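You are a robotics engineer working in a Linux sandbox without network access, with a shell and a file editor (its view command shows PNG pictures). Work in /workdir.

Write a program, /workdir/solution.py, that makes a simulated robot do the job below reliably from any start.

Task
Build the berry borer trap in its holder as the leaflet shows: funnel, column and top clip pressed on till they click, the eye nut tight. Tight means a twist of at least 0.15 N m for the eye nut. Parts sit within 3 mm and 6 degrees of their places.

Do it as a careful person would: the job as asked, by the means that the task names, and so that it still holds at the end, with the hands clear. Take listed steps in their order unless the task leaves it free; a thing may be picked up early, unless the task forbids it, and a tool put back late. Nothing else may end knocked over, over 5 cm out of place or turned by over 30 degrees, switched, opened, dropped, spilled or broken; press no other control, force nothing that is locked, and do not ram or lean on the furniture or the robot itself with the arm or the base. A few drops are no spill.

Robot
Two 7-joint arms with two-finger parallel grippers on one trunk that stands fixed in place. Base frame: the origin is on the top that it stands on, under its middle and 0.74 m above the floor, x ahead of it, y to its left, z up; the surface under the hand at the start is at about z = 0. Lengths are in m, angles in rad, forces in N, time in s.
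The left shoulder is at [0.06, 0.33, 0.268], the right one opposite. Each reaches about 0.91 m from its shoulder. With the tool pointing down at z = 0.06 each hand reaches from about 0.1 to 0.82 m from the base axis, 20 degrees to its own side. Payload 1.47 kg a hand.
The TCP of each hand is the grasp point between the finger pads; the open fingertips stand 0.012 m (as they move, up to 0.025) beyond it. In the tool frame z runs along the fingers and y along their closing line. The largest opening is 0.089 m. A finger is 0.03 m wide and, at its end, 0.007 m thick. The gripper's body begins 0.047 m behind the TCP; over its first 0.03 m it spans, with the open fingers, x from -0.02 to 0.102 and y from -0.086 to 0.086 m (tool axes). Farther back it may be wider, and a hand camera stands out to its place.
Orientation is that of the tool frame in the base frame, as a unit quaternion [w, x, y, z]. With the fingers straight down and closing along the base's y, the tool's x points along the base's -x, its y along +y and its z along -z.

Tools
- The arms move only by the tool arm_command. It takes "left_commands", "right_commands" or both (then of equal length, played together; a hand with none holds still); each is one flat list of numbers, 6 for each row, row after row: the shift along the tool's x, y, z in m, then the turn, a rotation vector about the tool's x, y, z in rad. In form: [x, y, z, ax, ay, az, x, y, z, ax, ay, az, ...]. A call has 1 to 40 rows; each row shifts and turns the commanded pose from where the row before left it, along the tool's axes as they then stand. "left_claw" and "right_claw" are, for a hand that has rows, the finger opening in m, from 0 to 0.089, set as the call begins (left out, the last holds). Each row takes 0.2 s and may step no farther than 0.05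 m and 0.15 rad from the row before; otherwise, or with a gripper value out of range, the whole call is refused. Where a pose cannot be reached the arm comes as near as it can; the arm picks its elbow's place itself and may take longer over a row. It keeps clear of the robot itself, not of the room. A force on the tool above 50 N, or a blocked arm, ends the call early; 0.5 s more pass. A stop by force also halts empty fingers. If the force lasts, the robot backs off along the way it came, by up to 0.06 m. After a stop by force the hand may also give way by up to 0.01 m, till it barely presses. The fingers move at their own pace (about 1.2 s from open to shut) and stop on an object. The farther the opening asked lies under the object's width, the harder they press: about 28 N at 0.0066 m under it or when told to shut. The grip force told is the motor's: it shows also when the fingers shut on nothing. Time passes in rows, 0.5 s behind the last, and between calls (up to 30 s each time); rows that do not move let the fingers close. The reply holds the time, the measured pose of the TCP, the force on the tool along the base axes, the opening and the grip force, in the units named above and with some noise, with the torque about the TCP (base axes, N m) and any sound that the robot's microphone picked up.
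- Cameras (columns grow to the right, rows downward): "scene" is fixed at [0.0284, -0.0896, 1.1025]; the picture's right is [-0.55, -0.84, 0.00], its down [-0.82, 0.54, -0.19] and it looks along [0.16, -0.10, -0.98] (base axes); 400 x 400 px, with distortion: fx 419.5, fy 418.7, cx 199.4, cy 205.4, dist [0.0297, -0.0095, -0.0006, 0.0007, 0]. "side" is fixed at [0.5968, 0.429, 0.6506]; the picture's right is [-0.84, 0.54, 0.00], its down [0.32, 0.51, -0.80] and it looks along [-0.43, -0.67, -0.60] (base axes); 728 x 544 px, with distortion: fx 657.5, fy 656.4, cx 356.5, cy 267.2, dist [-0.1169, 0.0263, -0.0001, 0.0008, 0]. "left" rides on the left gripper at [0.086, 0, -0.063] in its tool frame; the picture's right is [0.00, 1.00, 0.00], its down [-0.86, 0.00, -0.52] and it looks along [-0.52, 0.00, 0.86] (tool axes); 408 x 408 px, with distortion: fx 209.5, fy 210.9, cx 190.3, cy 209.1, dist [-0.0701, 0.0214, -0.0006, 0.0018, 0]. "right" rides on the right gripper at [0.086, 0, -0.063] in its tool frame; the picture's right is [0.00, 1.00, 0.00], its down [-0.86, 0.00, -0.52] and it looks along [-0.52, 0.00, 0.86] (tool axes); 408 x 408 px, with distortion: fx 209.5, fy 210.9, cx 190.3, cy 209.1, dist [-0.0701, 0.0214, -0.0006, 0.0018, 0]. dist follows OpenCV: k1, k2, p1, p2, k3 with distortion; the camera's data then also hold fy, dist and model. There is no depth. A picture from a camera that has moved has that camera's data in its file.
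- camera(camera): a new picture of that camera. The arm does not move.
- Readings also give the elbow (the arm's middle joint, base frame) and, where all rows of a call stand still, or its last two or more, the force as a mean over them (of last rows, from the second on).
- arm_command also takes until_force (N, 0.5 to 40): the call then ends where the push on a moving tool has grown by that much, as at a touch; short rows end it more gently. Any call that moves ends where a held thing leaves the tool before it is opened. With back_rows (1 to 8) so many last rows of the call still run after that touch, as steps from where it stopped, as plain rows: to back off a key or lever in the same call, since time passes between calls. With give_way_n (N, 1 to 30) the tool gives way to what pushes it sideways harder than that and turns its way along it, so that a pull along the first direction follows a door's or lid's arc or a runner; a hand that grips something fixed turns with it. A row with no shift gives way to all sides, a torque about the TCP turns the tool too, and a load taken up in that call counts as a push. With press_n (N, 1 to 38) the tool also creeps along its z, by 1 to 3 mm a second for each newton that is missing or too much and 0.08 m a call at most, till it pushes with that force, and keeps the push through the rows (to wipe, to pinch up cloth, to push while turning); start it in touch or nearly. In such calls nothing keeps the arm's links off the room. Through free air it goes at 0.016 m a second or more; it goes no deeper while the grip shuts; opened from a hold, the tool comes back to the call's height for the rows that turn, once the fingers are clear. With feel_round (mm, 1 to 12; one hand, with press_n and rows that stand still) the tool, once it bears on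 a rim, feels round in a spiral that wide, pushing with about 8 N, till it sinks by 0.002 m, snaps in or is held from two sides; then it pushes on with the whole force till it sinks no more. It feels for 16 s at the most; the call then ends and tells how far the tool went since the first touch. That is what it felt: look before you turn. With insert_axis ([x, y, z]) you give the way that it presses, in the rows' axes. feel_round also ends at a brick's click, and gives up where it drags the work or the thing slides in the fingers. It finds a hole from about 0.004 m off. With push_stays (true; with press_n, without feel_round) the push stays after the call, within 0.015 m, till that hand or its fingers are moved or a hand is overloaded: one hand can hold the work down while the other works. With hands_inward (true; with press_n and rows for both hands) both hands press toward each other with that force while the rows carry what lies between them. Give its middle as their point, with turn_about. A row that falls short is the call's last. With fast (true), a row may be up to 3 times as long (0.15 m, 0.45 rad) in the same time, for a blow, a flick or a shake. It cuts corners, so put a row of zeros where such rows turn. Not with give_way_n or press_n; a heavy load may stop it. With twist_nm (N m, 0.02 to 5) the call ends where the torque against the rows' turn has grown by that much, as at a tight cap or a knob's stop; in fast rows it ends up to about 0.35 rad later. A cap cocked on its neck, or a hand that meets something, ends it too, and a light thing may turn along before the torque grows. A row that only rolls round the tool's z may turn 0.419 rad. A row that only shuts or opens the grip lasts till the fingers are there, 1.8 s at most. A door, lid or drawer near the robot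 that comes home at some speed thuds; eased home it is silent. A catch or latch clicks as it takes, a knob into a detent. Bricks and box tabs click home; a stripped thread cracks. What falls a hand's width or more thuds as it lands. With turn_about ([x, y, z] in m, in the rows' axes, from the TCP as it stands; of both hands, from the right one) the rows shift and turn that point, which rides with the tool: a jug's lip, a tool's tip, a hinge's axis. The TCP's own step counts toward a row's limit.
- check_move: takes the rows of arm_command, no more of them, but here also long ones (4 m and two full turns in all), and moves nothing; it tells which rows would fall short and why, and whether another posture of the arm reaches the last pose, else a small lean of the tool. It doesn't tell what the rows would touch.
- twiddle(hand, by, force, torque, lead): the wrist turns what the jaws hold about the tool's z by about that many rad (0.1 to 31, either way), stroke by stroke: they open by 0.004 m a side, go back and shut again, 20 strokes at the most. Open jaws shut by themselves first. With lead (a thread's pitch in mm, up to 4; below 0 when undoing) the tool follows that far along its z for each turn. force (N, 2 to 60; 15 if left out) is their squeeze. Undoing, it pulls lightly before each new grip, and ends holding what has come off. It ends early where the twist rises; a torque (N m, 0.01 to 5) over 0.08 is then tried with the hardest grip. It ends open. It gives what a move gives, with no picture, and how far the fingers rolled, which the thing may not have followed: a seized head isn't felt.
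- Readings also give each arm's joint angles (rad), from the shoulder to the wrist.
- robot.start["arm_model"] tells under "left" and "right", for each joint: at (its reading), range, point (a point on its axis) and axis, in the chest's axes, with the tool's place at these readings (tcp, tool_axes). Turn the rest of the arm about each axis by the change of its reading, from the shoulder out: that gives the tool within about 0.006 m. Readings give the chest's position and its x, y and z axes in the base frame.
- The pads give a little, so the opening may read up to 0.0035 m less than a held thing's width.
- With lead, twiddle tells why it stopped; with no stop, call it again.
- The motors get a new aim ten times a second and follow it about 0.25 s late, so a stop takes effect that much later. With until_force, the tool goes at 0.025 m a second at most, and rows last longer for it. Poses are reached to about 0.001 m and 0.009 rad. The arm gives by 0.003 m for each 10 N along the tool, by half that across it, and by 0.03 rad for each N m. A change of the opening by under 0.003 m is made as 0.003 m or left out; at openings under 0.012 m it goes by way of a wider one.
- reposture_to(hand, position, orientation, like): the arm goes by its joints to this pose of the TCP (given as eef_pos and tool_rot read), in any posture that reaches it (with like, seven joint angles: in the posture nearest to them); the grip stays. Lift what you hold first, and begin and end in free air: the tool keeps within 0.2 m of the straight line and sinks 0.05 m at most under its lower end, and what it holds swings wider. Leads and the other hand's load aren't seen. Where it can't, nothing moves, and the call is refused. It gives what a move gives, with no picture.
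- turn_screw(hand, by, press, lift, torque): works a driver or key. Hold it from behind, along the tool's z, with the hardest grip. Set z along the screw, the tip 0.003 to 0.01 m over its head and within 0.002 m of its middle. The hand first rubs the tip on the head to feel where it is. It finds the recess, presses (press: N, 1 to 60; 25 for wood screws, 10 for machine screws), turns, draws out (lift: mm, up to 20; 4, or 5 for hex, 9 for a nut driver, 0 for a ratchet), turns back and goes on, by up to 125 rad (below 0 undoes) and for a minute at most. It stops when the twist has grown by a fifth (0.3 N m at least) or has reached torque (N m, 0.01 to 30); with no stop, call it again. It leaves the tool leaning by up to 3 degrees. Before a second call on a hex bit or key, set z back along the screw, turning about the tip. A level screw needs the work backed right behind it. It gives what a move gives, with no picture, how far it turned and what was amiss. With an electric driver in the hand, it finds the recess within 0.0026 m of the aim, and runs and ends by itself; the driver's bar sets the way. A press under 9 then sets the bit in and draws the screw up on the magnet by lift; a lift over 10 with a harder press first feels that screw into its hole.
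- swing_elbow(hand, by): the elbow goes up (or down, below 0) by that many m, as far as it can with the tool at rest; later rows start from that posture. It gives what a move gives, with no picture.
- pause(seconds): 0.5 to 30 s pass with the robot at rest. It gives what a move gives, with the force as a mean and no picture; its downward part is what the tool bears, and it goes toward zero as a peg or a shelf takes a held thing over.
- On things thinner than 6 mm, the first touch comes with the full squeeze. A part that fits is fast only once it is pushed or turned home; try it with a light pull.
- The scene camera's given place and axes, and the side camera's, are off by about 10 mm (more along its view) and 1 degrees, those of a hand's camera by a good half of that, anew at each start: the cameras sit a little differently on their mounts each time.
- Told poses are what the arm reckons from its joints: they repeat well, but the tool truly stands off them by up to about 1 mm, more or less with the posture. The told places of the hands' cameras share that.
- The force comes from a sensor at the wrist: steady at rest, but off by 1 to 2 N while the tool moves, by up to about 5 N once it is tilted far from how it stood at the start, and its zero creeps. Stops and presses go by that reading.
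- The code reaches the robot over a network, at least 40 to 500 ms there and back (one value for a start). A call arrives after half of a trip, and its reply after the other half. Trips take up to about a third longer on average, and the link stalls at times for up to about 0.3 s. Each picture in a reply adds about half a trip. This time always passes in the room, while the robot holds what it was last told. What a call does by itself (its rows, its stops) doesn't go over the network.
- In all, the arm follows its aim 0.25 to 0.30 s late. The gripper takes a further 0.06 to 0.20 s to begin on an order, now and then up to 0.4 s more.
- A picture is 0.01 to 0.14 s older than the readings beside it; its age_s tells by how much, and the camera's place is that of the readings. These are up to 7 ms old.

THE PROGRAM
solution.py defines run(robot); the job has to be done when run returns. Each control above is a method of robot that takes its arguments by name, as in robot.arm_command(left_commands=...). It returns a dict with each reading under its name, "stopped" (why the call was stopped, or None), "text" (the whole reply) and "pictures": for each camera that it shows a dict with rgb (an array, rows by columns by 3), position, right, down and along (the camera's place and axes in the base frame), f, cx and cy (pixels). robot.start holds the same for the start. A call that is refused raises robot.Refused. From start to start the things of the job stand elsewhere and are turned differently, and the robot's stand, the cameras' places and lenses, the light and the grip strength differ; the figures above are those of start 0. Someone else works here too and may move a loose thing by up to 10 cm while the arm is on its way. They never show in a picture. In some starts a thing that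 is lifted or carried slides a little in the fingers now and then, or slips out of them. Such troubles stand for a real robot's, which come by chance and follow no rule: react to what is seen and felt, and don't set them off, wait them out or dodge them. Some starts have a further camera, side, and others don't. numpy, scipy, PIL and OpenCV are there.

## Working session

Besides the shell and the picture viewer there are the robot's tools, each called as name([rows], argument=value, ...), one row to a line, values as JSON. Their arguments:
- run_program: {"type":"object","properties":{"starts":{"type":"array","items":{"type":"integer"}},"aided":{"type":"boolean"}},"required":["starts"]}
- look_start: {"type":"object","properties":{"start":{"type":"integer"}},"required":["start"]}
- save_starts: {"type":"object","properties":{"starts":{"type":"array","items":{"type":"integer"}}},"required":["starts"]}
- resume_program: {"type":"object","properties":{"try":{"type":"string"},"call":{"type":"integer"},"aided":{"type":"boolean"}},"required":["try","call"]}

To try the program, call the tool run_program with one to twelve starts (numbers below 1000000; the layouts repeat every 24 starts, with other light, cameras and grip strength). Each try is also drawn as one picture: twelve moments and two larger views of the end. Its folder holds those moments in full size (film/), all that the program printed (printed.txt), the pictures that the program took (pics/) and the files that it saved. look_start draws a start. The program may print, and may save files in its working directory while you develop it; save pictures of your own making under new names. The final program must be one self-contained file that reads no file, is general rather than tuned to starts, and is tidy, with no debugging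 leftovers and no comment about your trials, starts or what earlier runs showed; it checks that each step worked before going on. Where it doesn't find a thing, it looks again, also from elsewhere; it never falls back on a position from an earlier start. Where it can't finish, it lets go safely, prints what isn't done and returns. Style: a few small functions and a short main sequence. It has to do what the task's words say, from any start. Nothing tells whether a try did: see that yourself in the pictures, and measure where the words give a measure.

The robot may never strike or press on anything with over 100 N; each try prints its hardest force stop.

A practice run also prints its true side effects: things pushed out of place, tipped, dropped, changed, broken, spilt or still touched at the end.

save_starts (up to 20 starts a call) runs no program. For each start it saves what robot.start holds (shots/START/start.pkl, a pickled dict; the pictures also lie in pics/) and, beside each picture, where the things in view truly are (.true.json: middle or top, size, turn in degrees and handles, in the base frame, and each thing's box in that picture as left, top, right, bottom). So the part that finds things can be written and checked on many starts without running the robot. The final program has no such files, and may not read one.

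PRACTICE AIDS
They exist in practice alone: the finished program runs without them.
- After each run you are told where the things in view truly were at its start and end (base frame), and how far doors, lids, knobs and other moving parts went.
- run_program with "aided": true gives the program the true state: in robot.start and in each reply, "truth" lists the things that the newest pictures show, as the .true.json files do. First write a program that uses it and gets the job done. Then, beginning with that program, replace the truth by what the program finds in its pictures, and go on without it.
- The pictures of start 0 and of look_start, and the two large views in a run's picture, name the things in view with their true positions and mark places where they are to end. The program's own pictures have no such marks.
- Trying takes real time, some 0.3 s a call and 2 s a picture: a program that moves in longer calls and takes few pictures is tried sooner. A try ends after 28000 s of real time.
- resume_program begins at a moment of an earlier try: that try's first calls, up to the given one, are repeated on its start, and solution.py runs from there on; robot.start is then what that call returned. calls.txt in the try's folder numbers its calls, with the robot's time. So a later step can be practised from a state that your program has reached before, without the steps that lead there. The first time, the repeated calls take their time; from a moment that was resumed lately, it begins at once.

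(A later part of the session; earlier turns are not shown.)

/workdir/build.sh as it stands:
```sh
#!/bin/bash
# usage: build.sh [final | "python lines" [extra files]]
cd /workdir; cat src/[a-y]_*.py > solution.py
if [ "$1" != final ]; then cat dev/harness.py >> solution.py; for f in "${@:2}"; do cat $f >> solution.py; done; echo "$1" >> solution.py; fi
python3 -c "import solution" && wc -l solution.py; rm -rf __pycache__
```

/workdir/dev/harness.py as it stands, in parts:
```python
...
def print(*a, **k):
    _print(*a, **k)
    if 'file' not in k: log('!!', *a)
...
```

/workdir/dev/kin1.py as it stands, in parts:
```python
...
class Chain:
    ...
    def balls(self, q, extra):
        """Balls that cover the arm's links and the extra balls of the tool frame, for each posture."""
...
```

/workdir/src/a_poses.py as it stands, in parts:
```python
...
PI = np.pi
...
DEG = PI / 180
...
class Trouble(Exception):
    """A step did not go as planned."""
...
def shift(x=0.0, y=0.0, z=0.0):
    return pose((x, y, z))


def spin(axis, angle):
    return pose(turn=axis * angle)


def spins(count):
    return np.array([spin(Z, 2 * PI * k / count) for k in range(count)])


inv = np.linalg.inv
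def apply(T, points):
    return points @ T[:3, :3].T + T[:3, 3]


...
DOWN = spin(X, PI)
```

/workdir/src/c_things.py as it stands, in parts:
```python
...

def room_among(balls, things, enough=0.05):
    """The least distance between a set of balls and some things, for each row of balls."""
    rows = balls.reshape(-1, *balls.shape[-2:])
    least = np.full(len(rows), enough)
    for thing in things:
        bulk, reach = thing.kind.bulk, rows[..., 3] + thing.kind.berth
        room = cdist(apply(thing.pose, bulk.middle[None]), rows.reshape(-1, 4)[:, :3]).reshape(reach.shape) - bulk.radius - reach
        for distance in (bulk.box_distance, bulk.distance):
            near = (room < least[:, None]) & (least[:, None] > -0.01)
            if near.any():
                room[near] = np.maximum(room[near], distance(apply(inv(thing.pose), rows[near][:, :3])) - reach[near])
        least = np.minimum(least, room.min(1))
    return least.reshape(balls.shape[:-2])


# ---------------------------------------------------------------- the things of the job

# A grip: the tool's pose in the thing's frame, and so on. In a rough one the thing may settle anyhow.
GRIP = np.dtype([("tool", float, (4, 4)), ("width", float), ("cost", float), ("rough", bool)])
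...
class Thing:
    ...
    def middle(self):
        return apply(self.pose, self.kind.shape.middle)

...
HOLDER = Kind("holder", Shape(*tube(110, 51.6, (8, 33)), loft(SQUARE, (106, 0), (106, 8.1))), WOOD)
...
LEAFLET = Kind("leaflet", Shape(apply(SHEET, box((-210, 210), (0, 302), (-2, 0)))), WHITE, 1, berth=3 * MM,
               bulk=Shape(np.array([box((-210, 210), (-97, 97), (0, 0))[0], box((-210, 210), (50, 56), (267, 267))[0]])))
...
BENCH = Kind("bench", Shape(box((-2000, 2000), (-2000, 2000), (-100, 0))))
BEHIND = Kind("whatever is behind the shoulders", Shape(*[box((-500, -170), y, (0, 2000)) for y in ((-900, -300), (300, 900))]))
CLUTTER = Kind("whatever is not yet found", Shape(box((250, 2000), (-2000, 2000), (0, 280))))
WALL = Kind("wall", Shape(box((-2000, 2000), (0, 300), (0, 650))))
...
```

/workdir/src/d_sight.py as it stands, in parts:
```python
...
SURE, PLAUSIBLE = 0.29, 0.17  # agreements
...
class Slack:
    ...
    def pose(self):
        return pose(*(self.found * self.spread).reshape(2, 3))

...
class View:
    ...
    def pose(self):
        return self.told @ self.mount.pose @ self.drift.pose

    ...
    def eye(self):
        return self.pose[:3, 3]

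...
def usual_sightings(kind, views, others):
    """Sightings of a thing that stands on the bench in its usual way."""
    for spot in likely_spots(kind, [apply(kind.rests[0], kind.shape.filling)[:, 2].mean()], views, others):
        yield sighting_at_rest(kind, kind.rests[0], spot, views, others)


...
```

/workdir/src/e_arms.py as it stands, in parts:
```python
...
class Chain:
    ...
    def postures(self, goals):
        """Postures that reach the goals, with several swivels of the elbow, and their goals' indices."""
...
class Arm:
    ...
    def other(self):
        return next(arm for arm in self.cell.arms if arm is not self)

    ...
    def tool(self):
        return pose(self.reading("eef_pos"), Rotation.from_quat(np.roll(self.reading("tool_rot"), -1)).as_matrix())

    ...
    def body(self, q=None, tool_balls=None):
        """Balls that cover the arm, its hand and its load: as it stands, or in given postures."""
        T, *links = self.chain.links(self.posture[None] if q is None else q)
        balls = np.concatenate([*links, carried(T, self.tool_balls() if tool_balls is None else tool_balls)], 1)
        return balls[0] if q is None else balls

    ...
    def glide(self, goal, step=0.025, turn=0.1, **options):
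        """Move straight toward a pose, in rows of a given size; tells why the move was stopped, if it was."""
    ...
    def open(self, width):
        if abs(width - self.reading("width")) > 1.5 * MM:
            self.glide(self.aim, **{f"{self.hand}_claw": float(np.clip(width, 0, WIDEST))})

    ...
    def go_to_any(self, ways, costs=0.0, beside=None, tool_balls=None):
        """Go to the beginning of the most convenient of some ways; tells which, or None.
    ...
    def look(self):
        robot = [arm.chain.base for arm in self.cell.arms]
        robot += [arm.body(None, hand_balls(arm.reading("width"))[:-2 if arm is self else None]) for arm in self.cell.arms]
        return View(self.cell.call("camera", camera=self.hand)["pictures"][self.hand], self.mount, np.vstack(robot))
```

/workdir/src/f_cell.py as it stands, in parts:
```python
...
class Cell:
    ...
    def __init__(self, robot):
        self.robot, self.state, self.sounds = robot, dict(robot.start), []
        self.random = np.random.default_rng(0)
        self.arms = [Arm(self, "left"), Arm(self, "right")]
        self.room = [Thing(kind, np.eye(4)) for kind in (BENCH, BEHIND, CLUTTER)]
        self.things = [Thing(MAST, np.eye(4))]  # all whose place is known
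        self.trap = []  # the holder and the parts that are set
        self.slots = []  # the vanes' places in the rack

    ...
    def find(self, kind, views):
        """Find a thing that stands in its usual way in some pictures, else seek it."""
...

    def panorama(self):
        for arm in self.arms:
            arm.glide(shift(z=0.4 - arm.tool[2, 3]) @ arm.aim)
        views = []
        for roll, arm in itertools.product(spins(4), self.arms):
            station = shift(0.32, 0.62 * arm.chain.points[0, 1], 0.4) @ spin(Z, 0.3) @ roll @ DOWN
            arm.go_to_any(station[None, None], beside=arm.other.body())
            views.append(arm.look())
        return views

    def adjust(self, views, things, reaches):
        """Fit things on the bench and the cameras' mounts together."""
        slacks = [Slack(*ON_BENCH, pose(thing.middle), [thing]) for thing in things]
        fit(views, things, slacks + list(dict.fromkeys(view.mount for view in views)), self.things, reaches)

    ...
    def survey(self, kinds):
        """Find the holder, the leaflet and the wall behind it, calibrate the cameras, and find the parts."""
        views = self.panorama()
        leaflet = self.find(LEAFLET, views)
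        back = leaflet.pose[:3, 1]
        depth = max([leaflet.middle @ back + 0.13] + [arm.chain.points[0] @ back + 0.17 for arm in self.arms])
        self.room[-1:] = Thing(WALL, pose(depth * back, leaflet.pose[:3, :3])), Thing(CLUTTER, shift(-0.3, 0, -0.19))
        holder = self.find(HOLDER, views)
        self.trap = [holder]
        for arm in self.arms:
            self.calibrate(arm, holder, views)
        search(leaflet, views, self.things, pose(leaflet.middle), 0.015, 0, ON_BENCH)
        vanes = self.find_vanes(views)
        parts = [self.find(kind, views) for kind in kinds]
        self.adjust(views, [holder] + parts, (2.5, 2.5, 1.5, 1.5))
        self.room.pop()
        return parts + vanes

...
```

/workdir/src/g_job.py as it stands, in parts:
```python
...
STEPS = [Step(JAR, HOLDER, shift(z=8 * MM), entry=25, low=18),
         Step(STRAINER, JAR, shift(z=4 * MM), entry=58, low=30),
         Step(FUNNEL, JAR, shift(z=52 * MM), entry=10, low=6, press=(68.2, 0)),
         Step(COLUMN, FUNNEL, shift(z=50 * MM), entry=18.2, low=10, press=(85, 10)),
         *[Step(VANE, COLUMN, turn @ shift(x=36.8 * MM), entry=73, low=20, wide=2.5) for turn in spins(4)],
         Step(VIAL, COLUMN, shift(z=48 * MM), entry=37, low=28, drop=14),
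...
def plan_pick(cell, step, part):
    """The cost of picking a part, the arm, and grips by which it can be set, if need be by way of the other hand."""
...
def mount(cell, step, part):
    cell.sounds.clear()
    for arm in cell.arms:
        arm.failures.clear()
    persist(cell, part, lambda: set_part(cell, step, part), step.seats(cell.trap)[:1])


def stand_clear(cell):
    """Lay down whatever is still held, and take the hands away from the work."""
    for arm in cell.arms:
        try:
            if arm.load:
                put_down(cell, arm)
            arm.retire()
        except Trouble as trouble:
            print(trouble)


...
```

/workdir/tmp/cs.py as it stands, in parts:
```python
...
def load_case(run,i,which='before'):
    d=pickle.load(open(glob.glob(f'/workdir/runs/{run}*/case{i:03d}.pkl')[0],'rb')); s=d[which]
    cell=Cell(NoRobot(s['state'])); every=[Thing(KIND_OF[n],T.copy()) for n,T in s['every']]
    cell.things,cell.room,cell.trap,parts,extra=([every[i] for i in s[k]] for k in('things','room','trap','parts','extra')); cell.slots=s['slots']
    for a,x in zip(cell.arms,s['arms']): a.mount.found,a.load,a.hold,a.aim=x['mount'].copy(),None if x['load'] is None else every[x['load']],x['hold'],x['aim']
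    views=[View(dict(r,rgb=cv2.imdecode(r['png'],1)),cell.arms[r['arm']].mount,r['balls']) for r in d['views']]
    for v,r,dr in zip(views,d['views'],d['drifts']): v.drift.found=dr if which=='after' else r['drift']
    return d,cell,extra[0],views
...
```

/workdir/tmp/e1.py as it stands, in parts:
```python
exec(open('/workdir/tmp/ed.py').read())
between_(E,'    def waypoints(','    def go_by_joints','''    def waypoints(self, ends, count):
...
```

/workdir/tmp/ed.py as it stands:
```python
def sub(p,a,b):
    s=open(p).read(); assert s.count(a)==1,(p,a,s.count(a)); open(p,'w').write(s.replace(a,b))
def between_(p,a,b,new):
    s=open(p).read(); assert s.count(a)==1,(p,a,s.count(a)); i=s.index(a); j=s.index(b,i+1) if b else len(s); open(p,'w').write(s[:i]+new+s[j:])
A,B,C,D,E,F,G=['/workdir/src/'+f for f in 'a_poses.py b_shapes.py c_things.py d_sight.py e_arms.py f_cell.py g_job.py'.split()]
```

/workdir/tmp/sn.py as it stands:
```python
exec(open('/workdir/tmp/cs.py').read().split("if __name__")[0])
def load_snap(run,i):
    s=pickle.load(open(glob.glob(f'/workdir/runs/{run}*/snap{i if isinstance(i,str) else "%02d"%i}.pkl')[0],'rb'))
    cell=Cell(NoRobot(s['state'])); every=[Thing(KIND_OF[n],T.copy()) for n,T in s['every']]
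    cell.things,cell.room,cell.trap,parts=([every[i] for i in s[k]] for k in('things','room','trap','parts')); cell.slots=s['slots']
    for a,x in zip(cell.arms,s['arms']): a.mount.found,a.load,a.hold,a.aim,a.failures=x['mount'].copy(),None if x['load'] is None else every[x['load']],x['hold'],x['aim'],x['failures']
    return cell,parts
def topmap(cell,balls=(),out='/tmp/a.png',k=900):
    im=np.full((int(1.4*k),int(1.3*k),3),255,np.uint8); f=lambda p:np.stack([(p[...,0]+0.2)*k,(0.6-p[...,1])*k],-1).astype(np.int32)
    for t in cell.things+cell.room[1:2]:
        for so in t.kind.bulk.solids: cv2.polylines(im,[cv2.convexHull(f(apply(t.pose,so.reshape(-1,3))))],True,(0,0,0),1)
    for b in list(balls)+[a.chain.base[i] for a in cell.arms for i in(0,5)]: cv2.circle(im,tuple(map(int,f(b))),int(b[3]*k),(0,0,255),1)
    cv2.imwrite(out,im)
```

View /tmp/a.png

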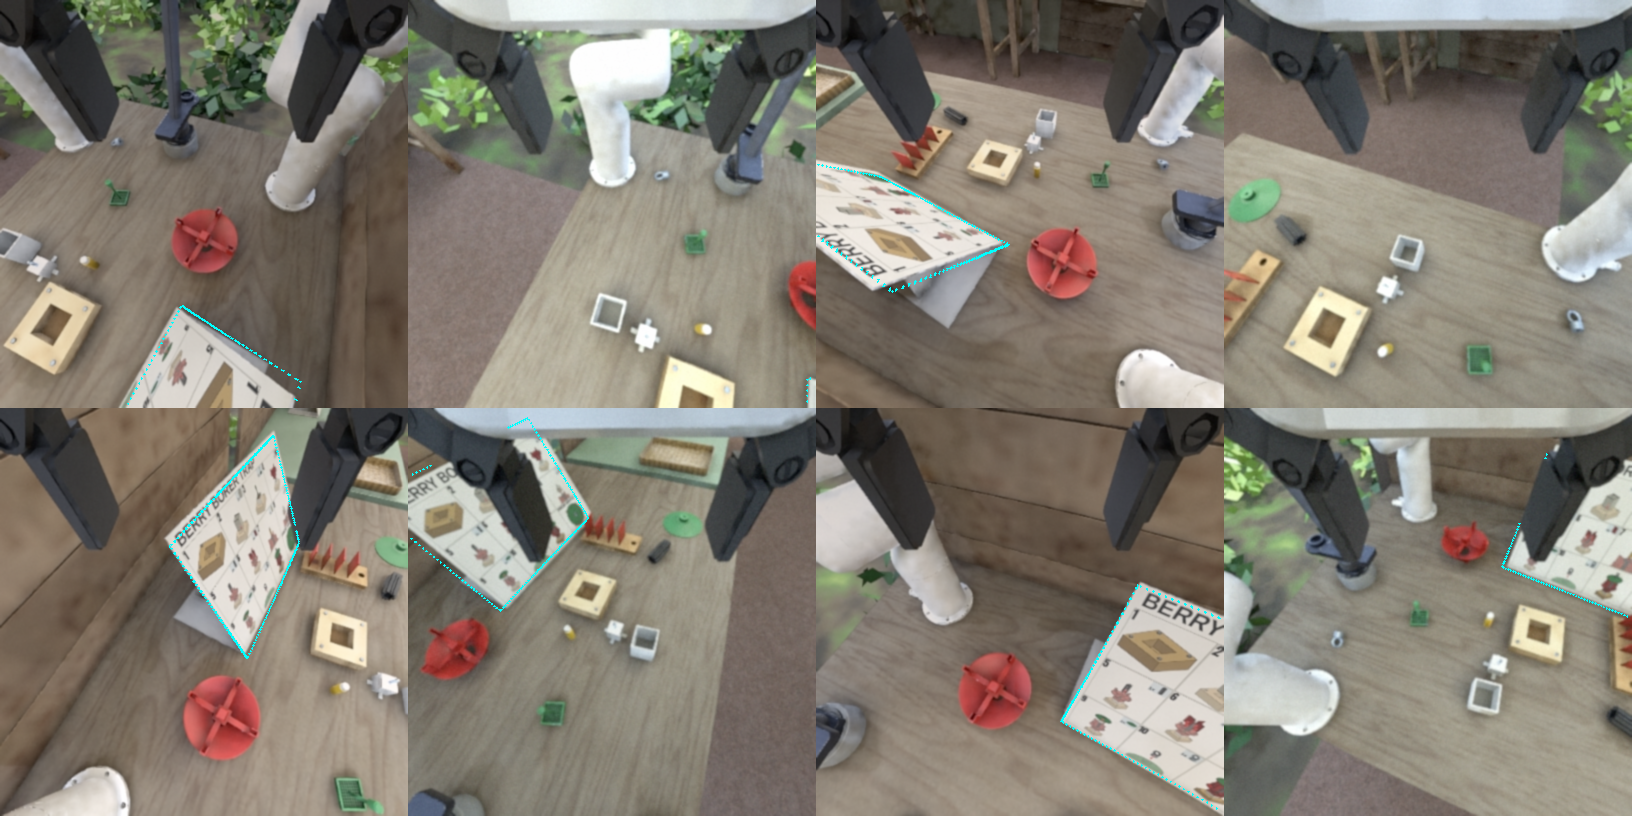

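```bash
cd /workdir && export OMP_NUM_THREADS=1 OPENBLAS_NUM_THREADS=1; cat > tmp/leaf.py <<'EOF'
exec(open('/workdir/tmp/sn.py').read())
for run,i in [(f.split('/')[-2],0) for f in sorted(glob.glob('/workdir/runs/0[23][149]*/case000.pkl'))][-36:]:
    d,cell,part,views=load_case(run,i,'before'); views=views[:8]
    true=([t for t in cell.things if t.kind is LEAFLET] or [part])[0]
    for a in cell.arms: a.mount.found=np.zeros(6)
    for v in views: v.drift.found=np.zeros(6)
    print(run[4:],[(round(float(r),2),(t.middle[:2]*100).astype(int).tolist(),int(100*t.middle@t.pose[:3,1])) for r,t in usual_sightings(LEAFLET,views,cell.things[:1]) if r>0.15])
EOF
python3 tmp/leaf.py
```

```text
start103 [(0.57, [59, -7], 57), (0.19, [32, -104], 106)]
start104 [(0.65, [53, 1], 33), (0.16, [119, 60], 122), (0.2, [52, -55], -9)]
start105 [(0.53, [58, -24], 60), (0.27, [113, 57], -126)]
start106 [(0.43, [52, -17], 49)]
start107 [(0.46, [64, -20], 55), (0.24, [-20, 30], -28), (0.35, [101, -69], 5), (0.16, [70, -89], 97)]
start108 [(0.33, [44, 3], 31), (0.16, [81, -85], 116), (0.17, [96, -68], 117)]
start109 [(0.51, [55, 8], 55), (0.17, [33, -79], 76)]
start110 [(0.55, [58, -18], 58), (0.17, [62, -96], 99)]
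start111 [(0.53, [57, -16], 55), (0.16, [-16, 35], -38), (0.22, [41, -94], 94)]
start112 [(0.63, [57, -23], 51), (0.16, [62, -97], 99)]
start5 [(0.56, [59, -23], 57)]
start6 [(0.38, [58, -12], 59), (0.17, [42, -94], 94)]
start117 [(0.5, [61, 18], 29)]
start118 [(0.58, [54, -3], 48), (0.19, [63, -83], 89), (0.22, [24, -86], 88)]
start119 [(0.52, [57, -8], 57), (0.16, [-24, 31], -29)]
start120 [(0.44, [55, -31], 61), (0.22, [-14, 31], -34)]
start121 [(0.47, [61, -2], 59), (0.2, [64, -77], 80)]
start122 [(0.47, [57, -31], 53), (0.32, [95, -102], -126)]
start123 [(0.56, [58, -26], 58), (0.21, [-21, 30], -28)]
start124 [(0.4, [45, 6], 33), (0.16, [65, -74], -91), (0.2, [91, -66], 112)]
start125 [(0.42, [59, -24], 58)]
start126 [(0.48, [57, -12], 59), (0.18, [-20, 30], -28), (0.2, [48, -87], 86)]
start127 [(0.33, [59, -7], 56), (0.21, [24, -81], 83), (0.16, [57, -69], 74)]
start128 [(0.47, [53, 1], 33), (0.27, [91, -90], -9)]
start129 [(0.48, [58, -24], 60)]
start130 [(0.44, [52, -18], 50), (0.19, [41, -94], 94)]
start131 [(0.46, [64, -19], 56), (0.24, [120, 72], -134), (0.22, [43, -85], 90)]
start133 [(0.39, [54, 8], 55), (0.17, [109, -77], -103)]
start134 [(0.37, [58, -19], 57), (0.23, [-20, 31], -29)]
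start135 [(0.46, [57, -16], 55), (0.24, [-30, 39], -16), (0.23, [55, -90], 89)]
start136 [(0.58, [57, -24], 51), (0.62, [57, -24], 51), (0.29, [-30, 31], -28)]
start137 [(0.52, [54, -10], 53), (0.18, [74, -104], 79)]
start138 [(0.34, [55, 4], 55), (0.2, [-30, 30], -28)]
start139 [(0.36, [51, 4], 36), (0.38, [92, -86], -10), (0.18, [-22, 31], -29), (0.23, [-8, -30], -28)]
start140 [(0.42, [60, -33], 57), (0.28, [-32, 30], -28)]
```

```bash
cd /workdir && cat > /tmp/e2.py <<'EOF'
exec(open('/workdir/tmp/ed.py').read())
between_(C,'''def room_among(''','''

# ---------------------------------------------------------------- the things of the job''','''def room_among(balls, things, enough=0.05):
    """The least distance between a set of balls and some things, for each row of balls."""
    rows = balls.reshape(-1, *balls.shape[-2:])
    least = np.full(len(rows), enough)
    for thing in things:
        bulk, reach, open_rows = thing.kind.bulk, rows[..., 3] + thing.kind.berth, least > -0.01
        apart = cdist(apply(thing.pose, bulk.middle[None]), rows.reshape(-1, 4)[:, :3])
        room = apart.reshape(reach.shape) - bulk.radius - reach
        for distance in (bulk.box_distance, bulk.distance):
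            near = (room < least[:, None]) & open_rows[:, None]
            if near.any():
                room[near] = np.maximum(room[near], distance(apply(inv(thing.pose), rows[near][:, :3])) - reach[near])
        np.minimum(least, room.min(1), out=least, where=open_rows)
    return least.reshape(balls.shape[:-2])
''')
between_(F,'''    def panorama(self):''','''    def adjust(''','''    def panorama(self, first_roll):
        """Pictures all round from high over the middle of the bench."""
        views = []
        for arm in self.arms:
            arm.glide(shift(z=0.4 - arm.tool[2, 3]) @ arm.aim)
        for roll, arm in itertools.product(spin(Z, first_roll) @ spins(4), self.arms):
            station = shift(0.32, 0.62 * arm.chain.points[0, 1], 0.4) @ roll @ DOWN
            arm.go_to_any(station[None, None], beside=arm.other.body())
            views.append(arm.look())
        return views

    def find_leaflet(self, views):
        """Add panoramas to the views till they show the leaflet, which faces the robot; a wall stands behind it."""
        for first_roll in (0.3, 1.1, 0.7):
            views += self.panorama(first_roll)
            for rating, leaflet in usual_sightings(LEAFLET, views, self.things):
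                back = leaflet.pose[:3, 1]
                if rating > PLAUSIBLE and leaflet.middle @ back > 0.1 and np.linalg.norm(leaflet.middle) < 0.8:
                    depth = max(leaflet.middle @ back + 0.13, *(arm.chain.points[0] @ back + 0.17 for arm in self.arms))
                    self.room.append(Thing(WALL, pose(depth * back, leaflet.pose[:3, :3])))
                    self.things.append(leaflet)
                    return leaflet
        raise Trouble("the leaflet is nowhere to be seen")

''')
between_(F,'''        views = self.panorama()
''','''        holder = self.find(HOLDER, views)''','''        views, clutter = [], Thing(CLUTTER, np.eye(4))
        self.room.append(clutter)
        leaflet = self.find_leaflet(views)
        clutter.pose = shift(-0.3, 0, -0.19)
''')
sub(F,'''        self.room.pop()
''','''        self.room.remove(clutter)
''')
sub(F,'(BENCH, BEHIND, CLUTTER)]','(BENCH, BEHIND)]')
sub(F,'''"""Find the holder, the leaflet and the wall behind it, calibrate the cameras, and find the parts."""''','''"""Find the leaflet and the holder, calibrate the cameras, and find the parts."""''')
sub(G,'''    stand_clear(cell)
''','''    if cell.trap:
        stand_clear(cell)
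''')
EOF
python3 /tmp/e2.py; ./build.sh ""; cat tmp/base2.py | head -8; export OMP_NUM_THREADS=1 OPENBLAS_NUM_THREADS=1; cat > /tmp/t4.py <<'EOF'
exec(open('/workdir/tmp/sn.py').read())
cell,parts=load_snap('034_start140',0)
for arm in cell.arms:
  for fr in (0.3,1.1,0.7):
    G=np.array([shift(0.32, 0.62 * arm.chain.points[0, 1], 0.4) @ r @ DOWN for r in spin(Z,fr)@spins(4)])
    i,q=arm.chain.postures(G); print(arm.hand,fr,i,q[:,1].round(2))
  choices = np.array(list(itertools.product(range(-15, 106, 20), (0.3, 0.2), (0.35, 0.5), range(4))))
  side, base = np.sign(arm.chain.points[0, 1]), arm.chain.points[0] * [1, 1, 0]
  for out in (0.2,0.25,0.3,0.35):
    for high in (0.2,0.28,0.35,0.42,0.5):
      G=np.array([pose(base, side * 55 * DEG * Z) @ shift(out, 0, high) @ DOWN @ spin(Z, roll * PI / 2) for roll in range(4)])
      arm.chain.low[1]=-2
      i,q=arm.chain.postures(G); print(out,high,q[:3,1].round(2),end=' | ')
    print()
EOF
python3 /tmp/t4.py
```

```text
1888 solution.py
import sys,glob,json,os,pickle,time
for f in sorted(glob.glob('/workdir/src/[a-y]_*.py')): exec(compile(open(f).read(),f,'exec'))
np.set_printoptions(precision=4,suppress=True,linewidth=170)
KINDS=[v for v in list(globals().values()) if isinstance(v,Kind)]
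def runlog(n,name='log.pkl'): return pickle.load(open(glob.glob(f'/workdir/runs/{n}*/{name}')[0],'rb'))
exec(open('/workdir/dev/truth.py').read())
def overlay(v,things,others=None,scale=2,crop=None,rot=True,label=''):
    im=cv2.resize((255*(np.clip(v.image[:,:,::-1],0,255)/255.)**0.8).astype(np.uint8),None,fx=scale,fy=scale,interpolation=cv2.INTER_CUBIC)
left 0.3 [0 0 0 1 1 1 2 2 2 3 3 3] [-0.6  -0.79 -0.79 -0.6  -0.79 -0.79 -0.6  -0.79 -0.79 -0.6  -0.79 -0.79]
left 1.1 [0 0 0 1 1 2 2 2 3 3 3] [-0.6  -0.79 -0.79 -0.79 -0.79 -0.6  -0.79 -0.79 -0.6  -0.79 -0.79]
left 0.7 [0 0 0 1 1 2 2 2 3 3 3] [-0.6  -0.79 -0.79 -0.6  -0.79 -0.6  -0.79 -0.79 -0.6  -0.79 -0.79]
0.2 0.2 [-1.04 -1.25 -1.25] | 0.2 0.28 [-1.02 -1.26 -1.26] | 0.2 0.35 [-0.95 -1.18 -1.18] | 0.2 0.42 [-0.85 -1.05 -1.06] | 0.2 0.5 [-0.7  -0.88 -0.88] | 
0.25 0.2 [-0.79 -0.95 -0.95] | 0.25 0.28 [-0.81 -1.02 -1.02] | 0.25 0.35 [-0.77 -1.   -1.  ] | 0.25 0.42 [-0.7  -0.91 -0.91] | 0.25 0.5 [-0.56 -0.75 -0.75] | 
0.3 0.2 [-0.57 -0.69 -0.69] | 0.3 0.28 [-0.62 -0.78 -0.78] | 0.3 0.35 [-0.6  -0.78 -0.78] | 0.3 0.42 [-0.54 -0.72 -0.72] | 0.3 0.5 [-0.42 -0.57 -0.57] | 
0.35 0.2 [-0.38 -0.46 -0.46] | 0.35 0.28 [-0.44 -0.55 -0.55] | 0.35 0.35 [-0.43 -0.55 -0.55] | 0.35 0.42 [-0.38 -0.5  -0.5 ] | 0.35 0.5 [-0.27 -0.35 -0.35] | 
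right 0.3 [0 0 0 1 1 1 2 2 3 3 3] [-0.6  -0.79 -0.79 -0.6  -0.79 -0.79 -0.8  -0.79 -0.6  -0.79 -0.79]
right 1.1 [0 0 0 1 1 1 2 2 3 3 3] [-0.6  -0.79 -0.79 -0.6  -0.8  -0.79 -0.6  -0.79 -0.6  -0.79 -0.79]
right 0.7 [0 0 0 1 1 1 2 2 2 3 3 3] [-0.6  -0.79 -0.79 -0.6  -0.8  -0.79 -0.6  -0.79 -0.79 -0.6  -0.79 -0.79]
0.2 0.2 [-1.04 -1.25 -1.25] | 0.2 0.28 [-1.02 -1.26 -1.26] | 0.2 0.35 [-0.95 -1.18 -1.18] | 0.2 0.42 [-0.85 -1.06 -1.05] | 0.2 0.5 [-0.7  -0.88 -0.88] | 
0.25 0.2 [-0.79 -0.95 -0.95] | 0.25 0.28 [-0.81 -1.02 -1.02] | 0.25 0.35 [-0.77 -1.   -1.  ] | 0.25 0.42 [-0.7  -0.91 -0.91] | 0.25 0.5 [-0.56 -0.75 -0.75] | 
0.3 0.2 [-0.57 -0.69 -0.69] | 0.3 0.28 [-0.62 -0.78 -0.78] | 0.3 0.35 [-0.6  -0.78 -0.78] | 0.3 0.42 [-0.54 -0.72 -0.72] | 0.3 0.5 [-0.42 -0.57 -0.57] | 
0.35 0.2 [-0.38 -0.46 -0.46] | 0.35 0.28 [-0.44 -0.55 -0.55] | 0.35 0.35 [-0.43 -0.55 -0.55] | 0.35 0.42 [-0.38 -0.5  -0.5 ] | 0.35 0.5 [-0.27 -0.35 -0.35] | 
```

```bash
cd /workdir && export OMP_NUM_THREADS=1 OPENBLAS_NUM_THREADS=1; cat > /tmp/t5.py <<'EOF'
exec(open('/workdir/tmp/sn.py').read())
runs=sorted(glob.glob('/workdir/runs/03[14]*/snap00.pkl'))[int(sys.argv[1])::2]
for f in runs:
    run=f.split('/')[-2]; out=[]
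    for i in (0,1,2,3,4,7,8,9,10,11):
        try: cell,parts=load_snap(run,i)
        except IndexError: continue
        step=STEPS[i]
        part=next(p for p in parts if p.kind is step.kind and p not in cell.trap)
        c=[]
        for lim in (-0.9,-1.05,-2):
            for a in cell.arms: a.failures=[]; a.chain.low[1]=lim
            c.append(round(float(plan_pick(cell,step,part)[0]),1))
            if c[0]<2.5: break
        if c[0]>=2.5: out.append((part.name,c))
    print(run,out,flush=True)
EOF
(timeout 560 python3 /tmp/t5.py 0 > /tmp/o0 & timeout 560 python3 /tmp/t5.py 1 > /tmp/o1; wait); cat /tmp/o0 /tmp/o1
```

```text
031_start117 [('column', [2.5, 2.5, 2.5])]
031_start119 [('eye nut', [4.2, 4.2, 4.2])]
031_start121 [('column', [3.1, 3.1, 3.1]), ('eye nut', [4.2, 4.2, 4.2])]
031_start123 [('column', [inf, inf, inf]), ('eye nut', [4.3, 4.2, 4.2])]
031_start125 [('eye nut', [4.3, 4.3, 4.3])]
031_start127 [('eye nut', [4.5, 4.5, 4.5])]
034_start129 [('eye nut', [4.5, 4.5, 4.5])]
034_start131 [('eye nut', [4.3, 4.3, 4.3])]
034_start134 [('column', [3.5, 3.5, 3.5]), ('eye nut', [4.6, 4.5, 4.5])]
034_start136 [('column', [4.2, 4.2, 4.2])]
034_start138 [('eye nut', [4.2, 4.2, 4.2])]
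034_start140 [('eye nut', [4.3, 4.3, 4.3])]
031_start118 [('column', [4.2, 4.2, 4.2]), ('eye nut', [4.4, 4.4, 4.4])]
031_start120 [('column', [3.1, 3.1, 3.1]), ('eye nut', [4.4, 4.4, 4.2])]
031_start122 [('eye nut', [6.3, 6.3, 6.3])]
031_start124 [('eye nut', [5.2, 5.2, 5.2])]
031_start126 [('column', [3.3, 3.3, 3.3]), ('eye nut', [4.2, 4.2, 4.2])]
031_start128 [('eye nut', [5.5, 5.5, 5.5])]
034_start130 [('column', [3.6, 3.6, 3.6]), ('eye nut', [4.6, 4.6, 4.6])]
034_start133 [('column', [3.7, 3.7, 3.7]), ('eye nut', [4.3, 4.3, 4.3])]
034_start135 [('eye nut', [4.5, 4.5, 4.5])]
034_start137 [('eye nut', [4.3, 4.3, 4.3])]
034_start139 [('eye nut', [5.3, 5.3, 5.3])]
```

```bash
cd /workdir && export OMP_NUM_THREADS=1 OPENBLAS_NUM_THREADS=1; (timeout 500 python3 tmp/hobench.py "range(0,20)" > /tmp/o0 2>&1 & timeout 500 python3 tmp/hobench.py "range(20,40)" > /tmp/o1 2>&1; wait); cat /tmp/o0 /tmp/o1 | cut -c1-300; ./build.sh ""
```

```text
4 vane 90 8s R L slip down [could not be passed to other hand] R L
1888 solution.py
```

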